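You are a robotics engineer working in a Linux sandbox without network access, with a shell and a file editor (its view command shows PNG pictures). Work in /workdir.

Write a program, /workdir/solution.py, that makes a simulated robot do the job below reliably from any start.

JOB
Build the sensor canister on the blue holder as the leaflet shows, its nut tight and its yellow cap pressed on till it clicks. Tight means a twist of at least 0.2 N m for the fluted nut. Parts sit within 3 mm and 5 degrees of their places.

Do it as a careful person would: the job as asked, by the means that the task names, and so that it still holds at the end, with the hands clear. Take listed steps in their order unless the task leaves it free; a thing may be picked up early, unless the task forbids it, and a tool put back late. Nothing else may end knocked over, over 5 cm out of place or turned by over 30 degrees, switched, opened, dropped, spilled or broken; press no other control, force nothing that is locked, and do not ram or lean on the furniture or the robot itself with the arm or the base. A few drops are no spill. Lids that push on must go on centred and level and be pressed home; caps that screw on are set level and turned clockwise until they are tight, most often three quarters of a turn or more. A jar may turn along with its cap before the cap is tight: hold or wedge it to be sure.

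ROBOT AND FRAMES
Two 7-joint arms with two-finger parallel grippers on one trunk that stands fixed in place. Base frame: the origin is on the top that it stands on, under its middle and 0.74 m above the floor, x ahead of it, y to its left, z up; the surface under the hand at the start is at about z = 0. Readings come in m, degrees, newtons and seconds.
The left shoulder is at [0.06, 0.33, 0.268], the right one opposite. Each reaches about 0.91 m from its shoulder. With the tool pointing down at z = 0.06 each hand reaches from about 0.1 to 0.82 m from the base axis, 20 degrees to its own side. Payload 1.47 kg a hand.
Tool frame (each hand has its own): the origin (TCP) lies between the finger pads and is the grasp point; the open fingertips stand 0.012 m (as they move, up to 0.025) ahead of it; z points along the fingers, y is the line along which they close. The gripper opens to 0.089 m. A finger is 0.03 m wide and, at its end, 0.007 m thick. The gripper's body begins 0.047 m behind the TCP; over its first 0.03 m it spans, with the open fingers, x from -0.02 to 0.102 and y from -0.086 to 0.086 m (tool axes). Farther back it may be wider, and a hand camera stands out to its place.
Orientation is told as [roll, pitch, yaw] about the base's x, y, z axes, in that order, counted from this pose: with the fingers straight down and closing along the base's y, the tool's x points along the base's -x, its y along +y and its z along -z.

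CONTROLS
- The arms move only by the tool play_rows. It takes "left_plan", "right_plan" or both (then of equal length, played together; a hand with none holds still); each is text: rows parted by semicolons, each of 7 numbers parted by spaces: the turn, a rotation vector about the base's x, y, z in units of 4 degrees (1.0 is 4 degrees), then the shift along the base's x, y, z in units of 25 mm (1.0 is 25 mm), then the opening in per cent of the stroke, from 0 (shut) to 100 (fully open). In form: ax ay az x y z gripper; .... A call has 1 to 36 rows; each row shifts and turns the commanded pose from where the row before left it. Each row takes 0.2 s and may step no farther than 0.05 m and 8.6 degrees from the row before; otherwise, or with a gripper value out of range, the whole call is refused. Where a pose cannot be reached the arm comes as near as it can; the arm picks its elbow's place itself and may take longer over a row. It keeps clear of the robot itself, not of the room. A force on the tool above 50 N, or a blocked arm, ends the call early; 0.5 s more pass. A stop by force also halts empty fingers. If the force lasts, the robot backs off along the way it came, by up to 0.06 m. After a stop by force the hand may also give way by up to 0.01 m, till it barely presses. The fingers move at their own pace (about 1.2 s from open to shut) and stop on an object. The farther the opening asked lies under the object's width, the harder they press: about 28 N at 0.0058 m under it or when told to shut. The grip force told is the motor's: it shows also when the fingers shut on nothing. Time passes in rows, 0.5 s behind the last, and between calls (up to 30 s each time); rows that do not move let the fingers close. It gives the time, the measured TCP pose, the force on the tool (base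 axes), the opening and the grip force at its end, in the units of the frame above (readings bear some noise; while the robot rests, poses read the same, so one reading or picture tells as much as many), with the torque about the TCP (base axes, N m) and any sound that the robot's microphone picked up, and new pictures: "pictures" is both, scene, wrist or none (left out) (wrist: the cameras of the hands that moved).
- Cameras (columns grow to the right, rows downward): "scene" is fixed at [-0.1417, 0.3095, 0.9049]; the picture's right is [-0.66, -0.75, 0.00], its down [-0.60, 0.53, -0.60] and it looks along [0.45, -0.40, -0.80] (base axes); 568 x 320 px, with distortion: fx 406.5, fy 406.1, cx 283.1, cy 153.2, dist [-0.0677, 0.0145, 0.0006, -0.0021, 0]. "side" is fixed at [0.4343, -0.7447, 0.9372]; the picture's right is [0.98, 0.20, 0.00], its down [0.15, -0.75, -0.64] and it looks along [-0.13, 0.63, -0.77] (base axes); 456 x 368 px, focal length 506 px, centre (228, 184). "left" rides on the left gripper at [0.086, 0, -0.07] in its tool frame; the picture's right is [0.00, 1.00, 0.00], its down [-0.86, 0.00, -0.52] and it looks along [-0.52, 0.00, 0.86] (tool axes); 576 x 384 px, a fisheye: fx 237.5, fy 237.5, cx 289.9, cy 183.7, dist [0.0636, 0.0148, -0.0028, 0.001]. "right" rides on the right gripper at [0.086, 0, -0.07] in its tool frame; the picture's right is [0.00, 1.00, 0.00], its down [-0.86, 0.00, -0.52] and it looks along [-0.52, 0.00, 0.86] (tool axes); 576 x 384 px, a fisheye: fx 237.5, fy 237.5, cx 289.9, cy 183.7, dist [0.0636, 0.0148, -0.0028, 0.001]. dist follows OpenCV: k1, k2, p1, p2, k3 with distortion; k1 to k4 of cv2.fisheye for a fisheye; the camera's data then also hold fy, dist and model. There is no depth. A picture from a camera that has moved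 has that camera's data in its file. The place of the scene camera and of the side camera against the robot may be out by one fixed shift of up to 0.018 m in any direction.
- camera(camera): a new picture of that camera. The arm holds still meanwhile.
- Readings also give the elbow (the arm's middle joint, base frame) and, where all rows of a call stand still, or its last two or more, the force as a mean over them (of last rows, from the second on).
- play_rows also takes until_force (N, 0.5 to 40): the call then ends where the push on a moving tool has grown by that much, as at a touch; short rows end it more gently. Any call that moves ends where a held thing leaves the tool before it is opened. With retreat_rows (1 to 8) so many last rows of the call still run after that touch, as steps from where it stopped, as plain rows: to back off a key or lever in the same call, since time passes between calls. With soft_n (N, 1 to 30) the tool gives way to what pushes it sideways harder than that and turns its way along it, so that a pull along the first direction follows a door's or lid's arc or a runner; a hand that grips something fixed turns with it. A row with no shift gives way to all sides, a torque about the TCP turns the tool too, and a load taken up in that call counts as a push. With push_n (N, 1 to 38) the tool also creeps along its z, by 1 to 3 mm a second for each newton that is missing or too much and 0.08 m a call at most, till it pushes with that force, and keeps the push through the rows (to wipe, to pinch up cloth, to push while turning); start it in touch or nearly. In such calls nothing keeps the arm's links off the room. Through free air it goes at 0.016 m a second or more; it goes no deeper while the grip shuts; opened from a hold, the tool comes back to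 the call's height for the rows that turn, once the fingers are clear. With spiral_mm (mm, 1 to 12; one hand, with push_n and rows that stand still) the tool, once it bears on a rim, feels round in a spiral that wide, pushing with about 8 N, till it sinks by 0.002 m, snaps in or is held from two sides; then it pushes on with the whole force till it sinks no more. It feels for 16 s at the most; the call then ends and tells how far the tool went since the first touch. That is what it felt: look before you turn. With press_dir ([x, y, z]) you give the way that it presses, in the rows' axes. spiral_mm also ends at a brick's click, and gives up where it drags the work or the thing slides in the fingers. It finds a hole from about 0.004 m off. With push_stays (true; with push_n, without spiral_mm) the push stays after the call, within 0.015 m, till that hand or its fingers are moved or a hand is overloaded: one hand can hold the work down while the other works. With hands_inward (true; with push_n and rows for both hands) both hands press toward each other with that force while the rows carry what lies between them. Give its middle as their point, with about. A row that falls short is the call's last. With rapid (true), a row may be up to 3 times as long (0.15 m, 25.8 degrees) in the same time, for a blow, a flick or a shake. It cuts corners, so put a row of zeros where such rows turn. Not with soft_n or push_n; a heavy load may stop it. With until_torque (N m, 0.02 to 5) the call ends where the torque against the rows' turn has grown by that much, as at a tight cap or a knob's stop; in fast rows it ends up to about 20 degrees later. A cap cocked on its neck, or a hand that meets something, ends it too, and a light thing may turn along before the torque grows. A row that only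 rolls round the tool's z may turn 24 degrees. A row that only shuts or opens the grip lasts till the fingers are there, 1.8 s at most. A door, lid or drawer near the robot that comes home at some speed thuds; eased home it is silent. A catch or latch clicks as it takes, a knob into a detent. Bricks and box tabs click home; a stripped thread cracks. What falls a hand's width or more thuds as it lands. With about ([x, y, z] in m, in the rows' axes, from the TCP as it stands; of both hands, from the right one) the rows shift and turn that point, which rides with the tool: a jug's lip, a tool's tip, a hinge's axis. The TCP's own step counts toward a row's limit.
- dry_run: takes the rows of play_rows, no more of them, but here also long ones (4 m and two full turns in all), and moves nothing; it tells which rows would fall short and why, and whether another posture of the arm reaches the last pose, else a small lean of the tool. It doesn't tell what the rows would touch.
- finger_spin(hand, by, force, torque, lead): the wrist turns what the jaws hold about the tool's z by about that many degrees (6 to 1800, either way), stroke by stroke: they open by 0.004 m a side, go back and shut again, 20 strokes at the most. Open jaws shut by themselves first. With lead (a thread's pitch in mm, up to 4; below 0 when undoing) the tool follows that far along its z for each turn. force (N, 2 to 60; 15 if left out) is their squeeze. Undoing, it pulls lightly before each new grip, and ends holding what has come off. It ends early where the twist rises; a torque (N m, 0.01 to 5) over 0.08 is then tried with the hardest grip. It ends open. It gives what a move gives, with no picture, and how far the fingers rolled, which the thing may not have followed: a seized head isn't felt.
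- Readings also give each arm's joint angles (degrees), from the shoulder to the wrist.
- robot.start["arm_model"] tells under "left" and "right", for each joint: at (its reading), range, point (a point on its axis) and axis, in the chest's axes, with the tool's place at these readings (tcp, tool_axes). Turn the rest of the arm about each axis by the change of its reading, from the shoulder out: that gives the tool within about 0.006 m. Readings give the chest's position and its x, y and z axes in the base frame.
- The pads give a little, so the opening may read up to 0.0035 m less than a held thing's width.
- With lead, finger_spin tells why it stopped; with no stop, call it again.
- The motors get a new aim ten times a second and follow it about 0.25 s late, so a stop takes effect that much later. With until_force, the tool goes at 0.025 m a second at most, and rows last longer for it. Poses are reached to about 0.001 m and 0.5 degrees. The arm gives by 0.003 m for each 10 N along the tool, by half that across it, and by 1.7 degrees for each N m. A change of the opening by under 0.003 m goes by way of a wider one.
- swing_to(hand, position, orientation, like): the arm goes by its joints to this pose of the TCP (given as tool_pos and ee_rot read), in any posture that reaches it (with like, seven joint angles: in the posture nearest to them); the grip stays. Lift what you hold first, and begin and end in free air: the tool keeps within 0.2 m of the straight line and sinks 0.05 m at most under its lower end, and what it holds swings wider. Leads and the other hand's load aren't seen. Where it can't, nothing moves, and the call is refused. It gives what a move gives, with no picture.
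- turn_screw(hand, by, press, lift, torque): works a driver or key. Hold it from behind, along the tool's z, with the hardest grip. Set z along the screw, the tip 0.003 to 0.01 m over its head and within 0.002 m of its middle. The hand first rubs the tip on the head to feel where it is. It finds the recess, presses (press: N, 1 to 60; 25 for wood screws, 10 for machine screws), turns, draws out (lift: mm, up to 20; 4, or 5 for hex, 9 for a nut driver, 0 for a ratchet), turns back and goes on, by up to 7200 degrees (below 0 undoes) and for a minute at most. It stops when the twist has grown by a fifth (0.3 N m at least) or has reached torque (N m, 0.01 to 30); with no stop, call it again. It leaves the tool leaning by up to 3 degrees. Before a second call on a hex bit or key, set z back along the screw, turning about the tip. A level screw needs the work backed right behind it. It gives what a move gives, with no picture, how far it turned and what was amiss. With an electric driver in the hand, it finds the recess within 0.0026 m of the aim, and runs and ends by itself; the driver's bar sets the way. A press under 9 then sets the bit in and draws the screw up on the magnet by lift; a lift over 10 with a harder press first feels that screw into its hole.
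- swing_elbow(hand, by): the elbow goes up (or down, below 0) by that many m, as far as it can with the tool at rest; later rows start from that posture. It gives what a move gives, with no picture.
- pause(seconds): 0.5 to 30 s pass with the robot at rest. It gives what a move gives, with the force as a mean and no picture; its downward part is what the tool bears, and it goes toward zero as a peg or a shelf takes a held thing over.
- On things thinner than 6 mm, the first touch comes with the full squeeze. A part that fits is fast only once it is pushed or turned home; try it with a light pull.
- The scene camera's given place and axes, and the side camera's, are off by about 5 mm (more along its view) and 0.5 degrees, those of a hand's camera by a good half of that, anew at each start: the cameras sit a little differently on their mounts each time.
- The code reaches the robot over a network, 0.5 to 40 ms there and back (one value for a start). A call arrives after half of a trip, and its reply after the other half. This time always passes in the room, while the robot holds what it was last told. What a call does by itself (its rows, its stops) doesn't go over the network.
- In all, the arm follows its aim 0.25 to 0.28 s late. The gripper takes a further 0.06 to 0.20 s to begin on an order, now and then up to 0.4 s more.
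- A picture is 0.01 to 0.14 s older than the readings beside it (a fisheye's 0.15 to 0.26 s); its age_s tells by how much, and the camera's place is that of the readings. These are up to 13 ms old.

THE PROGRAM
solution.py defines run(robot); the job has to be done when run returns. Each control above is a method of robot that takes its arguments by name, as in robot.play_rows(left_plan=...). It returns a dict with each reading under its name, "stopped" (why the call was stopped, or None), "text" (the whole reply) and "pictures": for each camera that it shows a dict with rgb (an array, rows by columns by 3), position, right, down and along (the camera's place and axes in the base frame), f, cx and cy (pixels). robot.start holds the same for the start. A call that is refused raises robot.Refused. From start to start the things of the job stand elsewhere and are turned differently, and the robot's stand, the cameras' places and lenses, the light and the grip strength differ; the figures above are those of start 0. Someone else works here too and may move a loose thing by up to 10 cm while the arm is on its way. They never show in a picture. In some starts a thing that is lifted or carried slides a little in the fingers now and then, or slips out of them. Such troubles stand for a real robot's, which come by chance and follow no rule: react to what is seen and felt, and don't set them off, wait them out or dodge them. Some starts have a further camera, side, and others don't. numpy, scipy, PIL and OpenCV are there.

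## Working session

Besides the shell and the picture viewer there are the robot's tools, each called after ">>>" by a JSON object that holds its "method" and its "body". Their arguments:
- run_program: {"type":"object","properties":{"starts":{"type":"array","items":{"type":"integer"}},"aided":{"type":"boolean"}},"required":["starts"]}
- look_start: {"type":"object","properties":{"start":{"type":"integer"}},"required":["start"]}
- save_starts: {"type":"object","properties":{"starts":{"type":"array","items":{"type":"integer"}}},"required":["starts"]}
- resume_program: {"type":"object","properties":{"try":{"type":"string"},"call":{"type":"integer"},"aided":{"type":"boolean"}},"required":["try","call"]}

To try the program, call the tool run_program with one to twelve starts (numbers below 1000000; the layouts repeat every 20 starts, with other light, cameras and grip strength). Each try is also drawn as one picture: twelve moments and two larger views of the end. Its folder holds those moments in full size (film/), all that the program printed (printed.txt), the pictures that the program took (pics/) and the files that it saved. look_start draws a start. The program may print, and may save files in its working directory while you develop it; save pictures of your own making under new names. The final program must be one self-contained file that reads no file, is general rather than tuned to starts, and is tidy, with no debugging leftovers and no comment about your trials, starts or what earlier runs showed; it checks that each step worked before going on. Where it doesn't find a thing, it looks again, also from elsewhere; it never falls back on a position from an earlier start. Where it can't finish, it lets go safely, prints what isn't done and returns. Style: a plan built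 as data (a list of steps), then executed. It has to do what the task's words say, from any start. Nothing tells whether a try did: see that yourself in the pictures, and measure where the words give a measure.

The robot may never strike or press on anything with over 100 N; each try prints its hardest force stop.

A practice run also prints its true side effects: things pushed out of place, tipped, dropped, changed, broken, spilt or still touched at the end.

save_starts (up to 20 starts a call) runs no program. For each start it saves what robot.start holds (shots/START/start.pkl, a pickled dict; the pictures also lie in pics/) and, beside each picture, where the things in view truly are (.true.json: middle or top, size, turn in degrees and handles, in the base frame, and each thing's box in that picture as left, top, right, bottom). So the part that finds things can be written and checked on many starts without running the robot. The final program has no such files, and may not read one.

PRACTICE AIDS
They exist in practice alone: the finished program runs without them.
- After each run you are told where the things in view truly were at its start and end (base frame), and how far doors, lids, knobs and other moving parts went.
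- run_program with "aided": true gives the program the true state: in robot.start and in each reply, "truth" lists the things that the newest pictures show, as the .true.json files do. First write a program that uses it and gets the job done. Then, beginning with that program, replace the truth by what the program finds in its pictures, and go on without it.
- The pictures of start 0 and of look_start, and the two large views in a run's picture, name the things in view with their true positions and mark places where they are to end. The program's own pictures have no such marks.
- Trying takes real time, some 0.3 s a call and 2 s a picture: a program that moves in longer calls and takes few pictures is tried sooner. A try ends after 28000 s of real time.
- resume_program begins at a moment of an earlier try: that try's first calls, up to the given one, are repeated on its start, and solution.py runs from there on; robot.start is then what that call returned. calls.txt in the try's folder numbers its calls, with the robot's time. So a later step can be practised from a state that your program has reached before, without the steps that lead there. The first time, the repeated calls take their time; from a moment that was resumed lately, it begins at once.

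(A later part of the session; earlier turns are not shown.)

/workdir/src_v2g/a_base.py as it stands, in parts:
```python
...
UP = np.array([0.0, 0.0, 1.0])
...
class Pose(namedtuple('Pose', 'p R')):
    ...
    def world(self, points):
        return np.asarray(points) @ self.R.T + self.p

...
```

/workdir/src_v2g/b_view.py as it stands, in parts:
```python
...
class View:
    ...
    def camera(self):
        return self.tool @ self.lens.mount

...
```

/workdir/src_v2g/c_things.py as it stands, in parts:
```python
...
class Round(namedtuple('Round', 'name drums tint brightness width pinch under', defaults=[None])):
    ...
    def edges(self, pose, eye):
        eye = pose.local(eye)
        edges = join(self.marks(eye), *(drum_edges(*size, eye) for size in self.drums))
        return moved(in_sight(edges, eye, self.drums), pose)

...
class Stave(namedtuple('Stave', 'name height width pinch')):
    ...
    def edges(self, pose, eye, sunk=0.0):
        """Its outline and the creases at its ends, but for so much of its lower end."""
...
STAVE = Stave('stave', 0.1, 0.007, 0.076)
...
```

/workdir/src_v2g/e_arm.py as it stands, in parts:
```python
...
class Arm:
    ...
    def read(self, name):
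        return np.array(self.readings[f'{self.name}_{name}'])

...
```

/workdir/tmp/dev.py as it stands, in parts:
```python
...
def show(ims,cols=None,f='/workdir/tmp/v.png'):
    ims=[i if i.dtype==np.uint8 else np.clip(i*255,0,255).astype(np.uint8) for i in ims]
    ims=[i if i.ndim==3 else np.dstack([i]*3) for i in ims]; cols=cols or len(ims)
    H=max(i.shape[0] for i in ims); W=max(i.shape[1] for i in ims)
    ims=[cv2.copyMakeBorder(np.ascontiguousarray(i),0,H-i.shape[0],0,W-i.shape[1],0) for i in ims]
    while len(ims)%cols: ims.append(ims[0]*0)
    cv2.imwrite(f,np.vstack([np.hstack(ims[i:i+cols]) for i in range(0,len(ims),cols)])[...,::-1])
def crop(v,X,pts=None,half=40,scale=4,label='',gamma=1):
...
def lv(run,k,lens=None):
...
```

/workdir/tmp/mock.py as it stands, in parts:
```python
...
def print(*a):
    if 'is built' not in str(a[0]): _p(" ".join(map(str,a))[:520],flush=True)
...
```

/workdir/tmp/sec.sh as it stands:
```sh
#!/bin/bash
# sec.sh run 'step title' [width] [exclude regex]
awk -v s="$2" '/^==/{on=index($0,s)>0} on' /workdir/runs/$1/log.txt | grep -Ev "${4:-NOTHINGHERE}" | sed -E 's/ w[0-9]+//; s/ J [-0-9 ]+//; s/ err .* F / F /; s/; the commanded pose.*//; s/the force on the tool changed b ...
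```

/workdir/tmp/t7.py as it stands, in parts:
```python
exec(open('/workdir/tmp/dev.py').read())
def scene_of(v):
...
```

>>> {"method": "run_program", "body": {"starts": [46,48,60,61,62,63,64,65,66,67,68,69], "aided": true}}

```text
start 46: the program ran to its end; ended at 625 s after 306 calls; force stops 0; side effects: none; picture: runs/029_start46/film.png
truly, at the start (base frame, m): canister foot middle [0.206, 0.297, 0.079], turned 122.0 degrees; ballast disc middle [0.437, 0.003, 0.006], turned -79.0 degrees; ballast disc middle [0.292, 0.135, 0.006], turned 84.0 degrees; nylon spacer middle [0.395, 0.097, 0.005], turned 35.0 degrees; ring battery middle [0.445, -0.067, 0.007], turned 179.0 degrees; logger board middle [0.254, 0.047, 0.006], turned 65.0 degrees; force stave middle [0.392, -0.15, 0.054], turned -90.0 degrees; force stave middle [0.392, -0.205, 0.054], turned -90.0 degrees; force stave middle [0.392, -0.26, 0.054], turned -90.0 degrees; force stave middle [0.452, -0.15, 0.054], turned -90.0 degrees; force stave middle [0.452, -0.205, 0.054], turned -90.0 degrees; force stave middle [0.452, -0.26, 0.054], turned -90.0 degrees; canister lid middle [0.147, 0.001, 0.012], turned 95.0 degrees; fluted nut middle [0.229, -0.082, 0.008], turned 126.0 degrees; marker cap middle [0.461, -0.317, 0.008], turned 95.0 degrees; leaflet middle [0.599, -0.057, 0.133], turned -87.0 degrees
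truly, at the end (base frame, m): canister foot middle [0.357, 0.0, 0.085], turned 90.0 degrees; ballast disc middle [0.357, 0.001, 0.052], turned -79.0 degrees; ballast disc middle [0.357, 0.001, 0.04], turned 83.0 degrees; nylon spacer middle [0.357, 0.0, 0.063], turned 35.0 degrees; ring battery middle [0.357, 0.001, 0.075], turned -180.0 degrees; logger board middle [0.357, 0.0, 0.088], turned 67.0 degrees; force stave middle [0.383, 0.0, 0.068], turned 90.0 degrees; force stave middle [0.37, -0.022, 0.068], turned 30.0 degrees; force stave middle [0.344, -0.022, 0.068], turned -30.0 degrees; force stave middle [0.344, 0.022, 0.068], turned -150.0 degrees; force stave middle [0.331, 0.0, 0.068], turned -90.0 degrees; force stave middle [0.37, 0.023, 0.068], turned 150.0 degrees; canister lid middle [0.357, 0.001, 0.122], turned 91.0 degrees; fluted nut middle [0.357, 0.0, 0.142], turned 97.0 degrees; marker cap middle [0.357, 0.0, 0.163], turned -162.0 degrees; leaflet middle [0.599, -0.057, 0.133], turned -87.0 degrees
put the cap on: the cap is no longer where it was
sim 625 spirals ['tave', 'tave', 'tave']
The canister is built.

start 48: the program ran to its end; ended at 630 s after 305 calls; force stops 0; side effects: none; picture: runs/029_start48/film.png
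truly, at the start (base frame, m): canister foot middle [0.205, -0.061, 0.079], turned 148.0 degrees; ballast disc middle [0.177, 0.16, 0.006], turned 113.0 degrees; ballast disc middle [0.432, -0.067, 0.006], turned 9.0 degrees; nylon spacer middle [0.441, 0.019, 0.005], turned 132.0 degrees; ring battery middle [0.326, 0.201, 0.007], turned 51.0 degrees; logger board middle [0.38, 0.066, 0.006], turned -149.0 degrees; force stave middle [0.392, -0.2, 0.054], turned -90.0 degrees; force stave middle [0.392, -0.255, 0.054], turned -90.0 degrees; force stave middle [0.392, -0.31, 0.054], turned -90.0 degrees; force stave middle [0.452, -0.2, 0.054], turned -90.0 degrees; force stave middle [0.452, -0.255, 0.054], turned -90.0 degrees; force stave middle [0.452, -0.31, 0.054], turned -90.0 degrees; canister lid middle [0.592, -0.306, 0.012], turned -29.0 degrees; fluted nut middle [0.309, 0.066, 0.008], turned 146.0 degrees; marker cap middle [0.212, -0.178, 0.008], turned -141.0 degrees; leaflet middle [0.602, 0.008, 0.133], turned -85.0 degrees
truly, at the end (base frame, m): canister foot middle [0.357, -0.05, 0.085], turned 148.0 degrees; ballast disc middle [0.357, -0.05, 0.04], turned 113.0 degrees; ballast disc middle [0.357, -0.05, 0.052], turned 3.0 degrees; nylon spacer middle [0.357, -0.05, 0.063], turned 124.0 degrees; ring battery middle [0.357, -0.05, 0.075], turned -29.0 degrees; logger board middle [0.357, -0.05, 0.088], turned -153.0 degrees; force stave middle [0.371, -0.028, 0.068], turned 147.0 degrees; force stave middle [0.368, -0.072, 0.068], turned 28.0 degrees; force stave middle [0.383, -0.051, 0.068], turned 87.0 degrees; force stave middle [0.331, -0.049, 0.068], turned -93.0 degrees; force stave middle [0.343, -0.072, 0.068], turned -32.0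 degrees; force stave middle [0.345, -0.027, 0.068], turned -152.0 degrees; canister lid middle [0.358, -0.05, 0.122], turned -34.0 degrees; fluted nut middle [0.357, -0.05, 0.142], turned 116.0 degrees; marker cap middle [0.357, -0.05, 0.163], turned -115.0 degrees; leaflet middle [0.602, 0.008, 0.133], turned -85.0 degrees
thread on the second ballast disc: the ballast disc is no longer where it was
sim 630 spirals ['tave', 'tave', 'tave']
The canister is built.

start 60: the program ran to its end; ended at 563 s after 276 calls; force stops 0; side effects: none; picture: runs/029_start60/film.png
truly, at the start (base frame, m): canister foot middle [0.249, 0.117, 0.079], turned -76.0 degrees; ballast disc middle [0.44, -0.097, 0.006], turned -13.0 degrees; ballast disc middle [0.373, 0.219, 0.006], turned 161.0 degrees; nylon spacer middle [0.302, -0.057, 0.005], turned 74.0 degrees; ring battery middle [0.353, 0.287, 0.007], turned 125.0 degrees; logger board middle [0.469, -0.036, 0.006], turned 18.0 degrees; force stave middle [0.392, -0.2, 0.054], turned -90.0 degrees; force stave middle [0.392, -0.255, 0.054], turned -90.0 degrees; force stave middle [0.392, -0.31, 0.054], turned -90.0 degrees; force stave middle [0.452, -0.2, 0.054], turned -90.0 degrees; force stave middle [0.452, -0.255, 0.054], turned -90.0 degrees; force stave middle [0.452, -0.31, 0.054], turned -90.0 degrees; canister lid middle [0.275, -0.156, 0.012], turned 41.0 degrees; fluted nut middle [0.295, 0.027, 0.008], turned 121.0 degrees; marker cap middle [0.22, -0.244, 0.008], turned -171.0 degrees; leaflet middle [0.617, -0.153, 0.133], turned -91.0 degrees
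truly, at the end (base frame, m): canister foot middle [0.357, -0.05, 0.085], turned -93.0 degrees; ballast disc middle [0.357, -0.05, 0.04], turned -15.0 degrees; ballast disc middle [0.357, -0.05, 0.052], turned 162.0 degrees; nylon spacer middle [0.357, -0.05, 0.063], turned 72.0 degrees; ring battery middle [0.357, -0.05, 0.075], turned 133.0 degrees; logger board middle [0.357, -0.05, 0.088], turned 23.0 degrees; force stave middle [0.371, -0.028, 0.068], turned 147.0 degrees; force stave middle [0.369, -0.073, 0.068], turned 28.0 degrees; force stave middle [0.383, -0.052, 0.068], turned 88.0 degrees; force stave middle [0.345, -0.027, 0.068], turned -153.0 degrees; force stave middle [0.331, -0.049, 0.068], turned -92.0 degrees; force stave middle [0.343, -0.072, 0.068], turned -32.0 degrees; canister lid middle [0.357, -0.05, 0.122], turned 48.0 degrees; fluted nut middle [0.357, -0.05, 0.142], turned 95.0 degrees; marker cap middle [0.357, -0.05, 0.163], turned -171.0 degrees; leaflet middle [0.617, -0.153, 0.133], turned -91.0 degrees
sim 563 spirals ['nut']
The canister is built.

start 61: the program ran to its end; ended at 612 s after 283 calls; force stops 0; side effects: none; picture: runs/029_start61/film.png
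truly, at the start (base frame, m): canister foot middle [0.223, 0.166, 0.079], turned -102.0 degrees; ballast disc middle [0.418, 0.145, 0.006], turned -162.0 degrees; ballast disc middle [0.414, 0.051, 0.006], turned -145.0 degrees; nylon spacer middle [0.249, 0.041, 0.005], turned -154.0 degrees; ring battery middle [0.307, 0.169, 0.007], turned -68.0 degrees; logger board middle [0.273, -0.03, 0.006], turned 29.0 degrees; force stave middle [0.392, -0.15, 0.054], turned -90.0 degrees; force stave middle [0.392, -0.205, 0.054], turned -90.0 degrees; force stave middle [0.392, -0.26, 0.054], turned -90.0 degrees; force stave middle [0.452, -0.15, 0.054], turned -90.0 degrees; force stave middle [0.452, -0.205, 0.054], turned -90.0 degrees; force stave middle [0.452, -0.26, 0.054], turned -90.0 degrees; canister lid middle [0.288, -0.308, 0.012], turned 151.0 degrees; fluted nut middle [0.208, -0.33, 0.008], turned 18.0 degrees; marker cap middle [0.232, -0.217, 0.008], turned 7.0 degrees; leaflet middle [0.619, 0.044, 0.133], turned -91.0 degrees
truly, at the end (base frame, m): canister foot middle [0.357, 0.0, 0.085], turned -152.0 degrees; ballast disc middle [0.357, 0.0, 0.04], turned -167.0 degrees; ballast disc middle [0.357, 0.0, 0.052], turned -152.0 degrees; nylon spacer middle [0.357, 0.0, 0.063], turned -141.0 degrees; ring battery middle [0.357, 0.0, 0.075], turned -66.0 degrees; logger board middle [0.357, 0.0, 0.088], turned 24.0 degrees; force stave middle [0.343, -0.022, 0.068], turned -32.0 degrees; force stave middle [0.369, -0.022, 0.068], turned 28.0 degrees; force stave middle [0.371, 0.022, 0.068], turned 147.0 degrees; force stave middle [0.345, 0.023, 0.068], turned -152.0 degrees; force stave middle [0.331, 0.001, 0.068], turned -92.0 degrees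; force stave middle [0.382, -0.001, 0.068], turned 88.0 degrees; canister lid middle [0.357, 0.0, 0.122], turned 147.0 degrees; fluted nut middle [0.357, 0.0, 0.142], turned -9.0 degrees; marker cap middle [0.357, 0.0, 0.163], turned 30.0 degrees; leaflet middle [0.619, 0.044, 0.133], turned -91.0 degrees
sim 612 spirals ['tave', 'tave', 'tave', 'tave']
The canister is built.

start 62: the program ran to its end; ended at 632 s after 306 calls; force stops 0; side effects: none; picture: runs/029_start62/film.png
truly, at the start (base frame, m): canister foot middle [0.209, -0.03, 0.079], turned -70.0 degrees; ballast disc middle [0.364, 0.076, 0.006], turned 13.0 degrees; ballast disc middle [0.291, 0.215, 0.006], turned -37.0 degrees; nylon spacer middle [0.183, 0.127, 0.005], turned -40.0 degrees; ring battery middle [0.532, 0.192, 0.007], turned -3.0 degrees; logger board middle [0.372, -0.073, 0.006], turned 118.0 degrees; force stave middle [0.342, -0.25, 0.054], turned -90.0 degrees; force stave middle [0.342, -0.305, 0.054], turned -90.0 degrees; force stave middle [0.342, -0.36, 0.054], turned -90.0 degrees; force stave middle [0.402, -0.25, 0.054], turned -90.0 degrees; force stave middle [0.402, -0.305, 0.054], turned -90.0 degrees; force stave middle [0.402, -0.36, 0.054], turned -90.0 degrees; canister lid middle [0.229, -0.415, 0.012], turned 28.0 degrees; fluted nut middle [0.209, -0.225, 0.008], turned 119.0 degrees; marker cap middle [0.427, -0.161, 0.008], turned -110.0 degrees; leaflet middle [0.574, -0.095, 0.133], turned -89.0 degrees
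truly, at the end (base frame, m): canister foot middle [0.307, -0.1, 0.085], turned -90.0 degrees; ballast disc middle [0.307, -0.1, 0.052], turned -30.0 degrees; ballast disc middle [0.307, -0.1, 0.04], turned -31.0 degrees; nylon spacer middle [0.307, -0.1, 0.063], turned -45.0 degrees; ring battery middle [0.307, -0.101, 0.075], turned -97.0 degrees; logger board middle [0.307, -0.1, 0.088], turned 111.0 degrees; force stave middle [0.32, -0.078, 0.068], turned 149.0 degrees; force stave middle [0.32, -0.123, 0.068], turned 29.0 degrees; force stave middle [0.333, -0.101, 0.068], turned 89.0 degrees; force stave middle [0.294, -0.078, 0.068], turned -151.0 degrees; force stave middle [0.294, -0.122, 0.068], turned -30.0 degrees; force stave middle [0.281, -0.1, 0.068], turned -90.0 degrees; canister lid middle [0.308, -0.1, 0.122], turned 26.0 degrees; fluted nut middle [0.307, -0.1, 0.142], turned 87.0 degrees; marker cap middle [0.307, -0.1, 0.164], turned -109.0 degrees; leaflet middle [0.574, -0.095, 0.133], turned -89.0 degrees
thread on the second ballast disc: the ballast disc is no longer where it was
sim 632 spirals ['tave', 'tave', 'tave']
The canister is built.

start 63: the program ran to its end; ended at 655 s after 327 calls; force stops 0; side effects: none; picture: runs/029_start63/film.png
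truly, at the start (base frame, m): canister foot middle [0.415, 0.118, 0.079], turned -159.0 degrees; ballast disc middle [0.417, 0.0, 0.006], turned 49.0 degrees; ballast disc middle [0.279, 0.15, 0.006], turned 150.0 degrees; nylon spacer middle [0.419, -0.114, 0.005], turned 36.0 degrees; ring battery middle [0.349, 0.324, 0.007], turned -32.0 degrees; logger board middle [0.181, 0.033, 0.006], turned -18.0 degrees; force stave middle [0.392, -0.2, 0.054], turned -90.0 degrees; force stave middle [0.392, -0.255, 0.054], turned -90.0 degrees; force stave middle [0.392, -0.31, 0.054], turned -90.0 degrees; force stave middle [0.452, -0.2, 0.054], turned -90.0 degrees; force stave middle [0.452, -0.255, 0.054], turned -90.0 degrees; force stave middle [0.452, -0.31, 0.054], turned -90.0 degrees; canister lid middle [0.272, -0.394, 0.012], turned 141.0 degrees; fluted nut middle [0.085, -0.22, 0.008], turned -43.0 degrees; marker cap middle [0.192, -0.207, 0.008], turned -42.0 degrees; leaflet middle [0.612, -0.01, 0.133], turned -91.0 degrees
truly, at the end (base frame, m): canister foot middle [0.357, -0.05, 0.085], turned 148.0 degrees; ballast disc middle [0.357, -0.05, 0.052], turned 44.0 degrees; ballast disc middle [0.357, -0.05, 0.04], turned 149.0 degrees; nylon spacer middle [0.357, -0.05, 0.063], turned 47.0 degrees; ring battery middle [0.357, -0.05, 0.075], turned -26.0 degrees; logger board middle [0.357, -0.05, 0.088], turned -26.0 degrees; force stave middle [0.383, -0.051, 0.068], turned 88.0 degrees; force stave middle [0.345, -0.028, 0.068], turned -152.0 degrees; force stave middle [0.371, -0.028, 0.068], turned 148.0 degrees; force stave middle [0.331, -0.049, 0.068], turned -92.0 degrees; force stave middle [0.343, -0.072, 0.068], turned -32.0 degrees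; force stave middle [0.369, -0.072, 0.068], turned 28.0 degrees; canister lid middle [0.357, -0.05, 0.122], turned 136.0 degrees; fluted nut middle [0.357, -0.05, 0.142], turned -65.0 degrees; marker cap middle [0.357, -0.05, 0.163], turned -41.0 degrees; leaflet middle [0.612, -0.01, 0.133], turned -91.0 degrees
thread on the logger board: the logger board is no longer where it was
set stave 4, pads outward: the stave does not go into its place
sim 655 spirals ['tave', 'tave', 'tave', 'tave']
The canister is built.

start 64: the program ran to its end; ended at 763 s after 366 calls; force stops 0; side effects: none; picture: runs/029_start64/film.png
truly, at the start (base frame, m): canister foot middle [0.384, 0.285, 0.079], turned -74.0 degrees; ballast disc middle [0.094, 0.117, 0.006], turned 170.0 degrees; ballast disc middle [0.367, 0.068, 0.006], turned -42.0 degrees; nylon spacer middle [0.357, 0.134, 0.005], turned 160.0 degrees; ring battery middle [0.26, -0.077, 0.007], turned -148.0 degrees; logger board middle [0.22, 0.021, 0.006], turned 33.0 degrees; force stave middle [0.392, -0.2, 0.054], turned -90.0 degrees; force stave middle [0.392, -0.255, 0.054], turned -90.0 degrees; force stave middle [0.392, -0.31, 0.054], turned -90.0 degrees; force stave middle [0.452, -0.2, 0.054], turned -90.0 degrees; force stave middle [0.452, -0.255, 0.054], turned -90.0 degrees; force stave middle [0.452, -0.31, 0.054], turned -90.0 degrees; canister lid middle [0.436, -0.05, 0.012], turned 66.0 degrees; fluted nut middle [0.342, -0.158, 0.008], turned 136.0 degrees; marker cap middle [0.324, -0.342, 0.008], turned 147.0 degrees; leaflet middle [0.619, -0.111, 0.133], turned -91.0 degrees
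truly, at the end (base frame, m): canister foot middle [0.357, -0.05, 0.085], turned -89.0 degrees; ballast disc middle [0.357, -0.05, 0.052], turned 140.0 degrees; ballast disc middle [0.357, -0.05, 0.04], turned -40.0 degrees; nylon spacer middle [0.357, -0.05, 0.063], turned 155.0 degrees; ring battery middle [0.357, -0.051, 0.075], turned -148.0 degrees; logger board middle [0.357, -0.051, 0.088], turned 32.0 degrees; force stave middle [0.37, -0.027, 0.068], turned 152.0 degrees; force stave middle [0.37, -0.072, 0.068], turned 31.0 degrees; force stave middle [0.383, -0.05, 0.068], turned 91.0 degrees; force stave middle [0.344, -0.028, 0.068], turned -149.0 degrees; force stave middle [0.333, -0.05, 0.068], turned -89.0 degrees; force stave middle [0.344, -0.073, 0.068], turned -29.0 degrees; canister lid middle [0.358, -0.05, 0.122], turned 75.0 degrees; fluted nut middle [0.357, -0.05, 0.142], turned 103.0 degrees; marker cap middle [0.357, -0.05, 0.163], turned 126.0 degrees; leaflet middle [0.619, -0.111, 0.133], turned -91.0 degrees
set the foot into the holder: the foot slipped out of the fingers
thread on the first ballast disc: the ballast disc slipped out of the fingers
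thread on the second ballast disc: the ballast disc slipped out of the fingers
sim 763 spirals ['tave', 'tave', 'tave', 'tave', 'tave']
The canister is built.

start 65: the program ran to its end; ended at 636 s after 280 calls; force stops 0; side effects: none; picture: runs/029_start65/film.png
truly, at the start (base frame, m): canister foot middle [0.11, -0.201, 0.079], turned 115.0 degrees; ballast disc middle [0.192, -0.015, 0.006], turned -55.0 degrees; ballast disc middle [0.285, -0.325, 0.006], turned 136.0 degrees; nylon spacer middle [0.247, 0.104, 0.005], turned -107.0 degrees; ring battery middle [0.484, -0.316, 0.007], turned 90.0 degrees; logger board middle [0.275, -0.042, 0.006], turned -5.0 degrees; force stave middle [0.56, -0.289, 0.054], turned -45.0 degrees; force stave middle [0.599, -0.327, 0.054], turned -45.0 degrees; force stave middle [0.638, -0.366, 0.054], turned -45.0 degrees; force stave middle [0.602, -0.246, 0.054], turned -45.0 degrees; force stave middle [0.641, -0.285, 0.054], turned -45.0 degrees; force stave middle [0.68, -0.324, 0.054], turned -45.0 degrees; canister lid middle [0.493, -0.585, 0.012], turned -96.0 degrees; fluted nut middle [0.405, -0.297, 0.008], turned -58.0 degrees; marker cap middle [0.505, -0.206, 0.008], turned -74.0 degrees; leaflet middle [0.626, -0.01, 0.133], turned -45.0 degrees
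truly, at the end (base frame, m): canister foot middle [0.429, -0.207, 0.085], turned 133.0 degrees; ballast disc middle [0.429, -0.207, 0.052], turned -57.0 degrees; ballast disc middle [0.429, -0.207, 0.04], turned 141.0 degrees; nylon spacer middle [0.429, -0.207, 0.063], turned -107.0 degrees; ring battery middle [0.429, -0.207, 0.075], turned 92.0 degrees; logger board middle [0.429, -0.207, 0.088], turned -3.0 degrees; force stave middle [0.435, -0.233, 0.068], turned 13.0 degrees; force stave middle [0.454, -0.215, 0.068], turned 73.0 degrees; force stave middle [0.423, -0.182, 0.068], turned -167.0 degrees; force stave middle [0.448, -0.19, 0.068], turned 133.0 degrees; force stave middle [0.41, -0.225, 0.068], turned -47.0 degrees; force stave middle [0.405, -0.2, 0.068], turned -107.0 degrees; canister lid middle [0.429, -0.208, 0.122], turned -101.0 degrees; fluted nut middle [0.429, -0.207, 0.142], turned -95.0 degrees; marker cap middle [0.429, -0.207, 0.163], turned -65.0 degrees; leaflet middle [0.626, -0.01, 0.133], turned -45.0 degrees
sim 636 spirals ['tave', 'tave', 'tave']
The canister is built.

start 66: the program ran to its end; ended at 595 s after 283 calls; force stops 0; side effects: none; picture: runs/029_start66/film.png
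truly, at the start (base frame, m): canister foot middle [0.206, 0.297, 0.079], turned 122.0 degrees; ballast disc middle [0.437, 0.003, 0.006], turned -79.0 degrees; ballast disc middle [0.292, 0.135, 0.006], turned 84.0 degrees; nylon spacer middle [0.395, 0.097, 0.005], turned 35.0 degrees; ring battery middle [0.445, -0.067, 0.007], turned 179.0 degrees; logger board middle [0.254, 0.047, 0.006], turned 65.0 degrees; force stave middle [0.392, -0.15, 0.054], turned -90.0 degrees; force stave middle [0.392, -0.205, 0.054], turned -90.0 degrees; force stave middle [0.392, -0.26, 0.054], turned -90.0 degrees; force stave middle [0.452, -0.15, 0.054], turned -90.0 degrees; force stave middle [0.452, -0.205, 0.054], turned -90.0 degrees; force stave middle [0.452, -0.26, 0.054], turned -90.0 degrees; canister lid middle [0.147, 0.001, 0.012], turned 95.0 degrees; fluted nut middle [0.229, -0.082, 0.008], turned 126.0 degrees; marker cap middle [0.461, -0.317, 0.008], turned 95.0 degrees; leaflet middle [0.599, -0.057, 0.133], turned -87.0 degrees
truly, at the end (base frame, m): canister foot middle [0.357, 0.0, 0.085], turned 90.0 degrees; ballast disc middle [0.357, 0.0, 0.052], turned -78.0 degrees; ballast disc middle [0.357, 0.0, 0.04], turned 89.0 degrees; nylon spacer middle [0.357, 0.0, 0.063], turned 27.0 degrees; ring battery middle [0.357, 0.0, 0.075], turned -177.0 degrees; logger board middle [0.357, 0.0, 0.088], turned 74.0 degrees; force stave middle [0.344, -0.023, 0.068], turned -30.0 degrees; force stave middle [0.37, -0.022, 0.068], turned 30.0 degrees; force stave middle [0.37, 0.023, 0.068], turned 150.0 degrees; force stave middle [0.344, 0.022, 0.068], turned -150.0 degrees; force stave middle [0.332, 0.0, 0.068], turned -90.0 degrees; force stave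 middle [0.383, 0.0, 0.068], turned 90.0 degrees; canister lid middle [0.357, 0.0, 0.122], turned 93.0 degrees; fluted nut middle [0.357, 0.0, 0.142], turned 98.0 degrees; marker cap middle [0.357, 0.0, 0.163], turned 93.0 degrees; leaflet middle [0.599, -0.057, 0.133], turned -87.0 degrees
sim 595 spirals ['tave', 'tave', 'tave', 'tave']
The canister is built.

start 67: the program ran to its end; ended at 570 s after 277 calls; force stops 0; side effects: none; picture: runs/029_start67/film.png
truly, at the start (base frame, m): canister foot middle [0.46, -0.134, 0.079], turned 178.0 degrees; ballast disc middle [0.292, -0.118, 0.006], turned 80.0 degrees; ballast disc middle [0.364, -0.296, 0.006], turned -177.0 degrees; nylon spacer middle [0.362, -0.09, 0.005], turned 95.0 degrees; ring battery middle [0.228, -0.053, 0.007], turned -154.0 degrees; logger board middle [0.118, -0.016, 0.006], turned -145.0 degrees; force stave middle [0.56, -0.288, 0.054], turned -45.0 degrees; force stave middle [0.599, -0.327, 0.054], turned -45.0 degrees; force stave middle [0.638, -0.366, 0.054], turned -45.0 degrees; force stave middle [0.602, -0.246, 0.054], turned -45.0 degrees; force stave middle [0.641, -0.285, 0.054], turned -45.0 degrees; force stave middle [0.68, -0.324, 0.054], turned -45.0 degrees; canister lid middle [0.468, -0.479, 0.012], turned 54.0 degrees; fluted nut middle [0.483, -0.319, 0.008], turned -108.0 degrees; marker cap middle [0.586, -0.458, 0.008], turned -34.0 degrees; leaflet middle [0.636, -0.045, 0.133], turned -49.0 degrees
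truly, at the end (base frame, m): canister foot middle [0.429, -0.207, 0.085], turned -167.0 degrees; ballast disc middle [0.43, -0.207, 0.04], turned 47.0 degrees; ballast disc middle [0.429, -0.207, 0.052], turned -160.0 degrees; nylon spacer middle [0.429, -0.207, 0.063], turned 94.0 degrees; ring battery middle [0.43, -0.207, 0.075], turned -154.0 degrees; logger board middle [0.429, -0.207, 0.088], turned -156.0 degrees; force stave middle [0.435, -0.232, 0.068], turned 13.0 degrees; force stave middle [0.454, -0.214, 0.068], turned 73.0 degrees; force stave middle [0.424, -0.182, 0.068], turned -167.0 degrees; force stave middle [0.448, -0.189, 0.068], turned 133.0 degrees; force stave middle [0.411, -0.224, 0.068], turned -47.0 degrees; force stave middle [0.404, -0.199, 0.068], turned -107.0 degrees; canister lid middle [0.429, -0.207, 0.122], turned 41.0 degrees; fluted nut middle [0.429, -0.207, 0.142], turned -141.0 degrees; marker cap middle [0.429, -0.207, 0.163], turned -34.0 degrees; leaflet middle [0.636, -0.045, 0.133], turned -49.0 degrees
sim 570 spirals ['tave']
The canister is built.

start 68: the program ran to its end; ended at 582 s after 282 calls; force stops 0; side effects: none; picture: runs/029_start68/film.png
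truly, at the start (base frame, m): canister foot middle [0.205, -0.061, 0.079], turned 148.0 degrees; ballast disc middle [0.177, 0.161, 0.006], turned 113.0 degrees; ballast disc middle [0.432, -0.067, 0.006], turned 9.0 degrees; nylon spacer middle [0.441, 0.02, 0.005], turned 133.0 degrees; ring battery middle [0.325, 0.201, 0.007], turned 51.0 degrees; logger board middle [0.38, 0.066, 0.006], turned -149.0 degrees; force stave middle [0.392, -0.2, 0.054], turned -90.0 degrees; force stave middle [0.392, -0.255, 0.054], turned -90.0 degrees; force stave middle [0.392, -0.31, 0.054], turned -90.0 degrees; force stave middle [0.452, -0.2, 0.054], turned -90.0 degrees; force stave middle [0.452, -0.255, 0.054], turned -90.0 degrees; force stave middle [0.452, -0.31, 0.054], turned -90.0 degrees; canister lid middle [0.592, -0.306, 0.012], turned -29.0 degrees; fluted nut middle [0.309, 0.066, 0.008], turned 146.0 degrees; marker cap middle [0.213, -0.178, 0.008], turned -141.0 degrees; leaflet middle [0.602, 0.008, 0.133], turned -85.0 degrees
truly, at the end (base frame, m): canister foot middle [0.357, -0.05, 0.085], turned 148.0 degrees; ballast disc middle [0.357, -0.05, 0.052], turned 106.0 degrees; ballast disc middle [0.357, -0.05, 0.04], turned 5.0 degrees; nylon spacer middle [0.357, -0.05, 0.063], turned 130.0 degrees; ring battery middle [0.357, -0.05, 0.075], turned 47.0 degrees; logger board middle [0.357, -0.05, 0.088], turned -155.0 degrees; force stave middle [0.371, -0.028, 0.068], turned 147.0 degrees; force stave middle [0.369, -0.073, 0.068], turned 27.0 degrees; force stave middle [0.382, -0.051, 0.068], turned 88.0 degrees; force stave middle [0.345, -0.027, 0.068], turned -152.0 degrees; force stave middle [0.331, -0.049, 0.068], turned -92.0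 degrees; force stave middle [0.343, -0.072, 0.068], turned -33.0 degrees; canister lid middle [0.357, -0.05, 0.122], turned -33.0 degrees; fluted nut middle [0.357, -0.05, 0.142], turned 102.0 degrees; marker cap middle [0.357, -0.05, 0.163], turned -125.0 degrees; leaflet middle [0.602, 0.008, 0.133], turned -85.0 degrees
sim 582 spirals ['tave', 'tave', 'tave', 'tave']
The canister is built.

start 69: the program ran to its end; ended at 581 s after 281 calls; force stops 0; side effects: none; picture: runs/029_start69/film.png
truly, at the start (base frame, m): canister foot middle [0.162, 0.047, 0.079], turned 105.0 degrees; ballast disc middle [0.365, -0.108, 0.006], turned -130.0 degrees; ballast disc middle [0.12, -0.096, 0.006], turned -114.0 degrees; nylon spacer middle [0.392, 0.01, 0.005], turned 114.0 degrees; ring battery middle [0.301, 0.063, 0.007], turned -72.0 degrees; logger board middle [0.223, -0.085, 0.006], turned -132.0 degrees; force stave middle [0.342, -0.25, 0.054], turned -90.0 degrees; force stave middle [0.342, -0.305, 0.054], turned -90.0 degrees; force stave middle [0.342, -0.36, 0.054], turned -90.0 degrees; force stave middle [0.402, -0.25, 0.054], turned -90.0 degrees; force stave middle [0.402, -0.305, 0.054], turned -90.0 degrees; force stave middle [0.402, -0.36, 0.054], turned -90.0 degrees; canister lid middle [0.228, -0.26, 0.012], turned -172.0 degrees; fluted nut middle [0.195, -0.152, 0.008], turned 167.0 degrees; marker cap middle [0.452, -0.213, 0.008], turned -61.0 degrees; leaflet middle [0.586, -0.1, 0.133], turned -90.0 degrees
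truly, at the end (base frame, m): canister foot middle [0.307, -0.1, 0.085], turned 88.0 degrees; ballast disc middle [0.307, -0.1, 0.04], turned -121.0 degrees; ballast disc middle [0.307, -0.1, 0.052], turned -114.0 degrees; nylon spacer middle [0.307, -0.1, 0.063], turned 122.0 degrees; ring battery middle [0.307, -0.1, 0.075], turned -80.0 degrees; logger board middle [0.307, -0.1, 0.088], turned -144.0 degrees; force stave middle [0.321, -0.078, 0.068], turned 148.0 degrees; force stave middle [0.319, -0.123, 0.068], turned 28.0 degrees; force stave middle [0.333, -0.101, 0.068], turned 87.0 degrees; force stave middle [0.295, -0.077, 0.068], turned -153.0 degrees; force stave middle [0.293, -0.122, 0.068], turned -33.0 degrees; force stave middle [0.281, -0.099, 0.068], turned -92.0 degrees; canister lid middle [0.307, -0.1, 0.122], turned -180.0 degrees; fluted nut middle [0.307, -0.1, 0.142], turned 160.0 degrees; marker cap middle [0.307, -0.1, 0.163], turned -59.0 degrees; leaflet middle [0.586, -0.1, 0.133], turned -90.0 degrees
sim 581 spirals ['tave', 'tave']
The canister is built.
```

```bash
cd /workdir; tmp/sec.sh 029_start63 'stave 4' 260 'looks_at|look_round|presence' | head -60
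```

```text
== set stave 4, pads outward cpu 15
   GRASP stave right tilt -30 open 36 at 391.6 -200.1 54.0 lean 0
#175 t331.9 r fetch_stave/take/approach p 371.2 -68.8 220.2 F -0.4 -0.1 0.8 Tz 0.03 gap 36.2
#176 t334.0 r fetch_stave/take/approach/swing p 391.3 -204.0 220.0 F -0.6 -0.3 -0.3 Tz 0.03 gap 36.2
#177 t334.7 r fetch_stave/take p 391.5 -204.2 219.8 F 0.0 0.2 0.3 Tz -0.01 gap 36.2
#178 t335.9 r fetch_stave/take/move p 392.9 -203.2 153.7 F 0.5 0.3 0.5 Tz -0.01 gap 36.2
#179 t336.6 r fetch_stave/take p 392.8 -203.1 153.6 F 0.1 0.5 -1.5 Tz 0.01 gap 36.2
#180 t339.4 r fetch_stave/take/feel p 391.9 -204.1 119.7 F 0.4 -1.1 -0.1 Tz -0.05 gap 36.2
#181 t340.7 r fetch_stave/take/shut_on/set_fingers p 391.9 -204.1 119.6 F -1.0 -1.2 0.2 Tz -0.02 gap 6.5
#182 t342.7 r approach/move p 392.0 -203.5 289.5 F 0.1 -0.2 0.6 Tz -0.02 gap 6.5
#183 t345.8 r approach/swing p 386.4 -46.5 290.1 F -0.2 -0.2 -1.3 Tz -0.02 gap 6.5
#184 t346.5 r  p 386.4 -46.6 290.0 F 0.4 -0.5 -1.3 Tz -0.01 gap 6.5
   held force stave T-B -0.2 -0.2 0.6 tilt 8 yaw 90.0 -0.4
   stave fit -0.39 0.00 0.00
#185 t347.4 r move p 386.2 -47.3 243.9 F 0.4 0.0 -0.2 Tz -0.01 gap 6.5
#186 t352.0 r feel p 381.9 -46.4 161.1 F 0.5 1.0 -0.9 Tz 0.00 gap 6.5
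#187 t354.6 r insert/lower/feel p 382.5 -46.1 149.1 F 0.5 -0.4 0.7 Tz 0.00 gap 6.5stopped in row 10 (right hand): TOUCH
#188 t371.7 r insert/feel_round/bear_down p 378.0 -44.5 148.9 F 1.2 -1.4 2.5 Tz 0.02 gap 7.5the right tool went since the first touch: [-0.0043, 0.0012, -0.0003]
#189 t373.1 r insert/lower/feel p 378.8 -44.0 148.4 F 2.0 0.1 0.7 Tz -0.03 gap 7.5stopped in row 4 (right hand): TOUCH
!! Trouble('the stave does not go into its place')
#190 t375.1 r free_hands/put_down/reach/approach/move p 377.1 -44.9 290.6 F 0.0 1.0 0.6 Tz -0.02 gap 7.5
#191 t377.1 r free_hands/put_down/reach/approach/swing p 324.3 -237.0 289.7 F 0.4 -0.8 0.1 Tz 0.00 gap 7.5
#192 t379.8 r free_hands/put_down/reach/move p 324.8 -238.0 132.1 F -0.1 0.4 0.6 Tz 0.00 gap 7.5
#193 t382.2 r free_hands/put_down/lower/feel p 324.2 -237.7 116.8 F 0.0 0.1 0.6 Tz -0.01 gap 7.5stopped in row 9 (right hand): TOUCH
#194 t383.3 r free_hands/put_down/release/set_fingers p 323.2 -237.7 116.7 F 0.5 0.8 -0.1 Tz 0.02 gap 19.9
#195 t384.8 r free_hands/put_down/move p 322.9 -237.4 219.7 F -0.2 -0.1 0.4 Tz -0.01 gap 19.9
== set stave 4, pads outward cpu 16
   GRASP stave right tilt -30 open 36 at 391.5 -255.1 54.0 lean 0
#196 t386.0 r fetch_stave/take/approach p 322.8 -237.4 219.4 F 0.7 0.0 0.1 Tz 0.04 gap 36.0
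#197 t387.6 r fetch_stave/take/approach/swing p 391.5 -251.1 220.5 F 0.1 0.1 -0.5 Tz -0.01 gap 36.0
#198 t388.4 r fetch_stave/take p 391.4 -251.3 220.5 F -0.1 -0.1 -0.4 Tz -0.03 gap 36.0
#199 t389.5 r fetch_stave/take/move p 391.7 -251.8 153.6 F -0.2 -0.7 -0.5 Tz 0.01 gap 36.0
#200 t390.3 r fetch_stave/take p 391.6 -251.9 153.4 F 0.5 0.4 -0.1 Tz 0.05 gap 36.0
#201 t393.0 r fetch_stave/take/feel p 391.2 -251.3 119.2 F -0.2 0.6 0.0 Tz 0.02 gap 36.0
#202 t394.6 r fetch_stave/take/shut_on/set_fingers p 391.1 -251.3 119.2 F 0.6 -0.8 -0.5 Tz -0.03 gap 7.1
#203 t396.5 r approach/move p 390.8 -251.7 290.2 F 0.6 0.2 -0.1 Tz 0.00 gap 7.1
#204 t398.6 r approach/swing p 345.4 -22.6 289.8 F -0.2 -0.1 0.1 Tz 0.02 gap 7.1
#205 t399.3 r  p 345.5 -22.9 289.9 F 0.8 0.6 -0.5 Tz 0.02 gap 7.1
   held force stave T-B -0.2 0.4 -0.2 tilt 0 yaw -150.0 119.7
   stave fit -0.55 0.00 0.00
#206 t400.3 r move p 346.7 -22.8 243.8 F 0.0 0.9 0.5 Tz 0.00 gap 7.1
#207 t404.8 r feel p 347.9 -27.4 161.3 F 0.2 0.3 0.0 Tz -0.02 gap 7.2
#208 t407.6 r insert/lower/feel p 347.9 -27.0 147.6 F 0.7 -0.2 0.1 Tz 0.01 gap 7.2stopped in row 11 (right hand): TOUCH
#209 t411.6 r insert/feel_round/bear_down p 348.0 -25.0 133.6 F 0.5 -0.7 2.1 Tz 0.03 gap 7.2the right tool went since the first touch: [0.0003, 0.0017, -0.0136] stopped in row 2 (right hand): it sank and bears again, or is held from two sides
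#210 t412.9 r insert/lower/feel p 348.3 -24.7 133.1 F -0.2 0.2 -1.1 Tz -0.04 gap 7.2stopped in row 3 (right hand): TOUCH
#211 t413.8 r release/set_fingers p 348.0 -24.9 133.8 F -0.3 1.2 2.4 Tz 0.01 gap 12.1
#212 t415.3 r confirm/move p 347.9 -25.2 220.4 F -0.2 -0.3 0.7 Tz 0.02 gap 12.1
#213 t416.0 r confirm p 347.5 -25.1 220.3 F 0.0 -0.4 0.3 Tz -0.03 gap 12.1
```

```bash
cd /workdir; cat > tmp/q1.py <<'E'
exec(open('/workdir/tmp/dev.py').read())
run='029_start63'
for k in (177,179,184):
    v=lv(run,k); print(k,[(tuple((np.array(t['centre'])*1000).round(1).tolist()),t['tilt']) for t in v.T if 'stave' in t['name'] and (t['centre'][2]>0.1 or t['centre'][1]<-0.15)])
v=lv(run,184); w=lv(run,205)
show([crop(u,u.held.world(UP*0.045),STAVE.edges(u.held,u.camera.p),70,4,l,1.3) for u,l in ((v,'63: tilted'),(w,'normal'))])
import re
T=[]
for f in glob.glob('runs/02[789]*/log.txt'):
    T+=[int(m) for m in re.findall(r'held force stave .* tilt (\d+)',open(f).read())]
print(np.unique(T,return_counts=True))
E
python tmp/q1.py
```

```text
177 [((392.0, -200.0, 54.0), 0), ((392.0, -255.0, 54.0), 0), ((392.0, -310.0, 54.0), 0)]
179 [((392.0, -200.0, 54.0), 0), ((392.0, -255.0, 54.0), 0), ((392.0, -310.0, 54.0), 0)]
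184 [((386.0, -51.0, 224.0), 8), ((392.0, -255.0, 54.0), 0), ((392.0, -310.0, 54.0), 0)]
(array([0, 1, 2, 3, 8]), array([92, 90,  3,  1,  1]))
```

View /workdir/tmp/v.png

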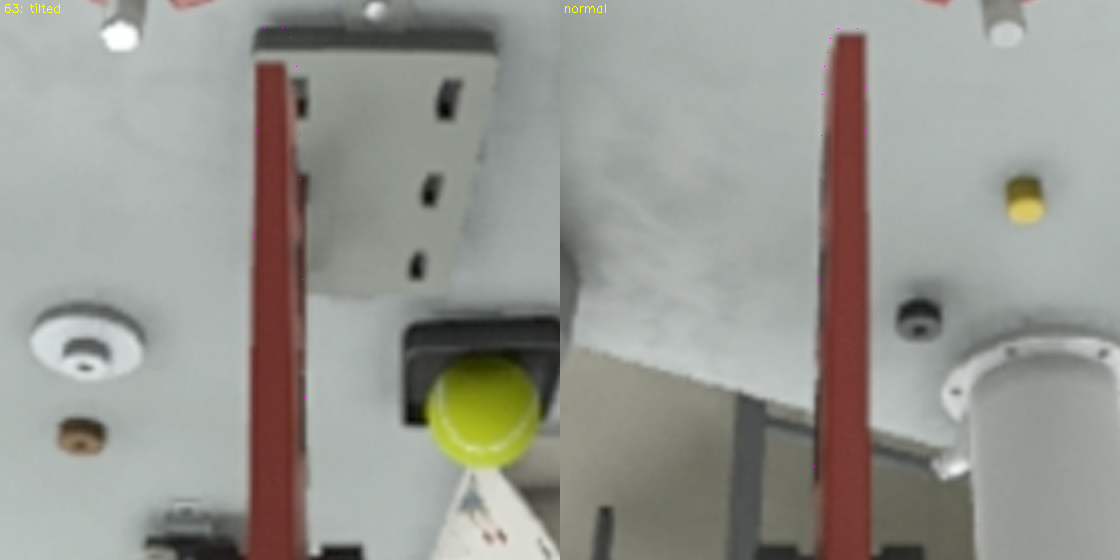

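```bash
cd /workdir; sed -n 120,221p src/c_things.py; grep -h "held canister foot" runs/02[789]*/log.txt | sed -E 's/.*axes\) //' | awk '{print $5}' | sort | uniq -c; grep -h "held force stave" runs/02[789]*/log.txt | sed -E 's/.*axes\) //' | awk '($1>1.5||$1<-1.5||$3>1.6||$3<-1.5||$5>1){print}'
```

```text
class Foot(Round):
    """The foot: a hexagonal boss, a drum with six slots, the first on its x axis, and the rod."""

    def marks(self, eye):
        arc = circle(0.030, FOOT_TOP, 60)
        slot = join(line([0.0214, -0.009, FOOT_TOP], [0.0214, 0.009, FOOT_TOP], 5),
                    Edges(*(field[[-3, -1, 1, 3]] for field in arc)),
                    *(line([0.0235, y, FOOT_TOP], [0.026, y, FOOT_TOP], 2) for y in (-0.0118, 0.0118)))
        sixth = slot if eye[2] > FOOT_TOP else line([0.015, -0.006, 0], [0.015, 0.006, 0], 4, float(eye[2] < 0))
        return join(*(moved(sixth, Pose.upright(0, 0, 0, yaw)) for yaw in range(0, 360, 60)))

    def blocks(self):
        return [drum(0.0175, 0, 0.008), drum(*self.body)] + [
            drum(ROD_RADIUS, z, min(z + 0.02, ROD_LENGTH)) for z in np.arange(FOOT_TOP, ROD_LENGTH, 0.02)]

    def face(self):
        return circle(0.013, FOOT_TOP, 16).points

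    def rests(self):
        return ([about_z(yaw) for yaw in range(0, 60, 10)]
                + [leaning(yaw, lean) for lean in (15, 90, 103) for yaw in range(0, 360, 6)])


class Stave(namedtuple('Stave', 'name height width pinch')):
    """A stave: its origin is at its lower end and its pads face its x."""

    @staticmethod
    def has_colour(c):
        return (c[..., 0] - c[..., 1] > 0.32) & (np.abs(c[..., 1] - c[..., 2]) < 0.3) & (c[..., 0] > -1.2)

    def edges(self, pose, eye, sunk=0.0):
        """Its outline and the creases at its ends, but for so much of its lower end."""
        eye, corners = pose.local(eye), np.c_[STAVE_SECTION, np.zeros(len(STAVE_SECTION))]
        following, edges = np.roll(corners, -1, 0), []
        facing = np.cross(eye - corners, following - corners)[:, 2] > 0
        ends = [(self.height, eye[2] > self.height)] + [(0, eye[2] < 0)] * (not sunk)
        for a, b, seen, seen_before in zip(corners, following, facing, np.roll(facing, 1)):
            count = 2 + int(np.linalg.norm(b - a) / 0.007)
            first, last = 0.8 * a + 0.2 * b, 0.2 * a + 0.8 * b
            edges += [line(first + UP * z, last + UP * z, count, 0.3 if seen == end_seen else 1)
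                      for z, end_seen in ends if seen or end_seen]
            if seen != seen_before:
                edges.append(line(a + UP * (sunk + 0.005), a + UP * (self.height - 0.005), 10))
        return moved(join(*edges), pose)

    def blocks(self):
        half = vec(self.width, STAVE_WIDTH, 0) / 2
        return [block(UP * z - half, UP * (z + 0.02) + half) for z in np.arange(5) * 0.02]

    def face(self):
        return grid([0.0], [-0.005, 0, 0.005], [0.087, 0.091, 0.095]).reshape(-1, 3)

    @property
    def middle(self):
        return UP * self.height / 2


BORE, FOOT_TOP, ROD_RADIUS, ROD_LENGTH = 0.0045, 0.028, 0.004, 0.157
FOOT = Foot('foot', [(0.033, 0.008, FOOT_TOP), (ROD_RADIUS, FOOT_TOP, ROD_LENGTH)], (0, 0), (-0.5, 1.0), 0.008, 0.105)
DISC = Round('ballast disc', [(0.018, 0, 0.012)], (1.15, 0.33), (-1.2, 0.5), 0.036, 0.002)
SPACER = Round('spacer', [(0.012, 0, 0.010)], (0.05, 0), (-0.15, 1.0), 0.024, 0.002)
BATTERY = Round('battery', [(0.018, 0, 0.014)], (-0.8, -0.07), (-1.2, 0.3), 0.036, 0.002)
BOARD = Round('logger board', [(0.019, 0, 0.003), (0.012, 0.003, 0.012)], (-0.1, 0.37), (-1.3, 0), 0.024, 0.0045, 0.006)
LID = Round('lid', [(0.033, 0, 0.010), (0.014, 0.010, 0.023)], (0, 0), (-0.5, 1.0), 0.028, 0.0125, 0.011)
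NUT = Round('nut', [(0.009, 0, 0.004), (0.0128, 0.004, 0.016)], (0, 0), (-1.8, -0.3), 0.0256, 0.002, 0.0095)
CAP = Round('cap', [(0.009, 0, 0.016)], (0.85, 0.28), (-0.9, 0.5), 0.018, 0.002, 0.007)
STAVE = Stave('stave', 0.1, 0.007, 0.076)

STAVE_WIDTH = 0.021
STAVE_PADS = grid([0.0], [-0.002, 0.002], [0.028, 0.05, 0.072]).reshape(-1, 3)
STAVE_SECTION = vec((-3.5, -10.4), (1.5, -10.4), (3.3, 0), (1.5, 10.4), (-3.5, 10.4)) * MM
RACK_PLACES = grid([-0.03, 0.03], [-0.055, 0, 0.055], [0.004]).reshape(-1, 3)
RACK_BLOCKS = [block((-0.049, -0.081, 0), (0.049, 0.081, 0.018)), block((-0.013, -0.104, 0), (0.013, 0.104, 0.008))]
HOLDER_BLOCKS = [block((-0.040, -0.045, 0), (0.040, 0.045, 0.014)), block((-0.012, -0.067, 0), (0.012, 0.067, 0.008))]
LEAFLET_WIDTH, LEAFLET_SLOPE = 0.42, vec(0.1855, 0, 0.265)


def rack_slots(rack):
    return [rack @ Pose.upright(*place, 180) for place in RACK_PLACES]


def rack_edges(pose, eye):
    return join(*(STAVE.edges(slot, eye, 0.02) for slot in rack_slots(pose)))


def leaflet_edges(pose, eye):
    """The sheet's outline; its origin is the middle of its lower edge and it leans along its x."""
    side = vec(0, LEAFLET_WIDTH / 2, 0)
    return moved(join(line(-0.95 * side, 0.95 * side, 30),
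                      *(line(s * side, s * side + LEAFLET_SLOPE, 20) for s in (1, -1))), pose)


def finger_edges(tool, eye):
    """Outline of the fully open fingers, as the hand's own camera sees it."""
    strokes = [((12, 45.05, 12.2), (-11, 45.6, 12.2), 10), ((-15, 44.7, 7), (-15, 44.7, -21), 12),
               ((15, 48, 10.1), (15, 51, 10.1), 5), ((15, 52.05, 8), (15, 52.05, 1), 5)]
    return moved(join(*(line(vec(*a) * (MM, s * MM, MM), vec(*b) * (MM, s * MM, MM), count)
                        for a, b, count in strokes for s in (1, -1))), tool)


def is_holder_blue(c):
    return (c[..., 2] - c[..., 0] > 0.15) & (c[..., 2] - c[..., 1] < 0.35) & (c[..., 0] < -0.15)
     31 0
      1 1
-0.5 -0.4 0.9 tilt 2 yaw 88.0 -2.3
0.1 0.5 -0.0 tilt 2 yaw -43.0 -133.6
1.9 0.2 -0.0 tilt 2 yaw -163.0 106.6
-0.2 -0.2 0.6 tilt 8 yaw 90.0 -0.4
-1.3 -0.4 1.1 tilt 3 yaw 90.0 -0.2
```

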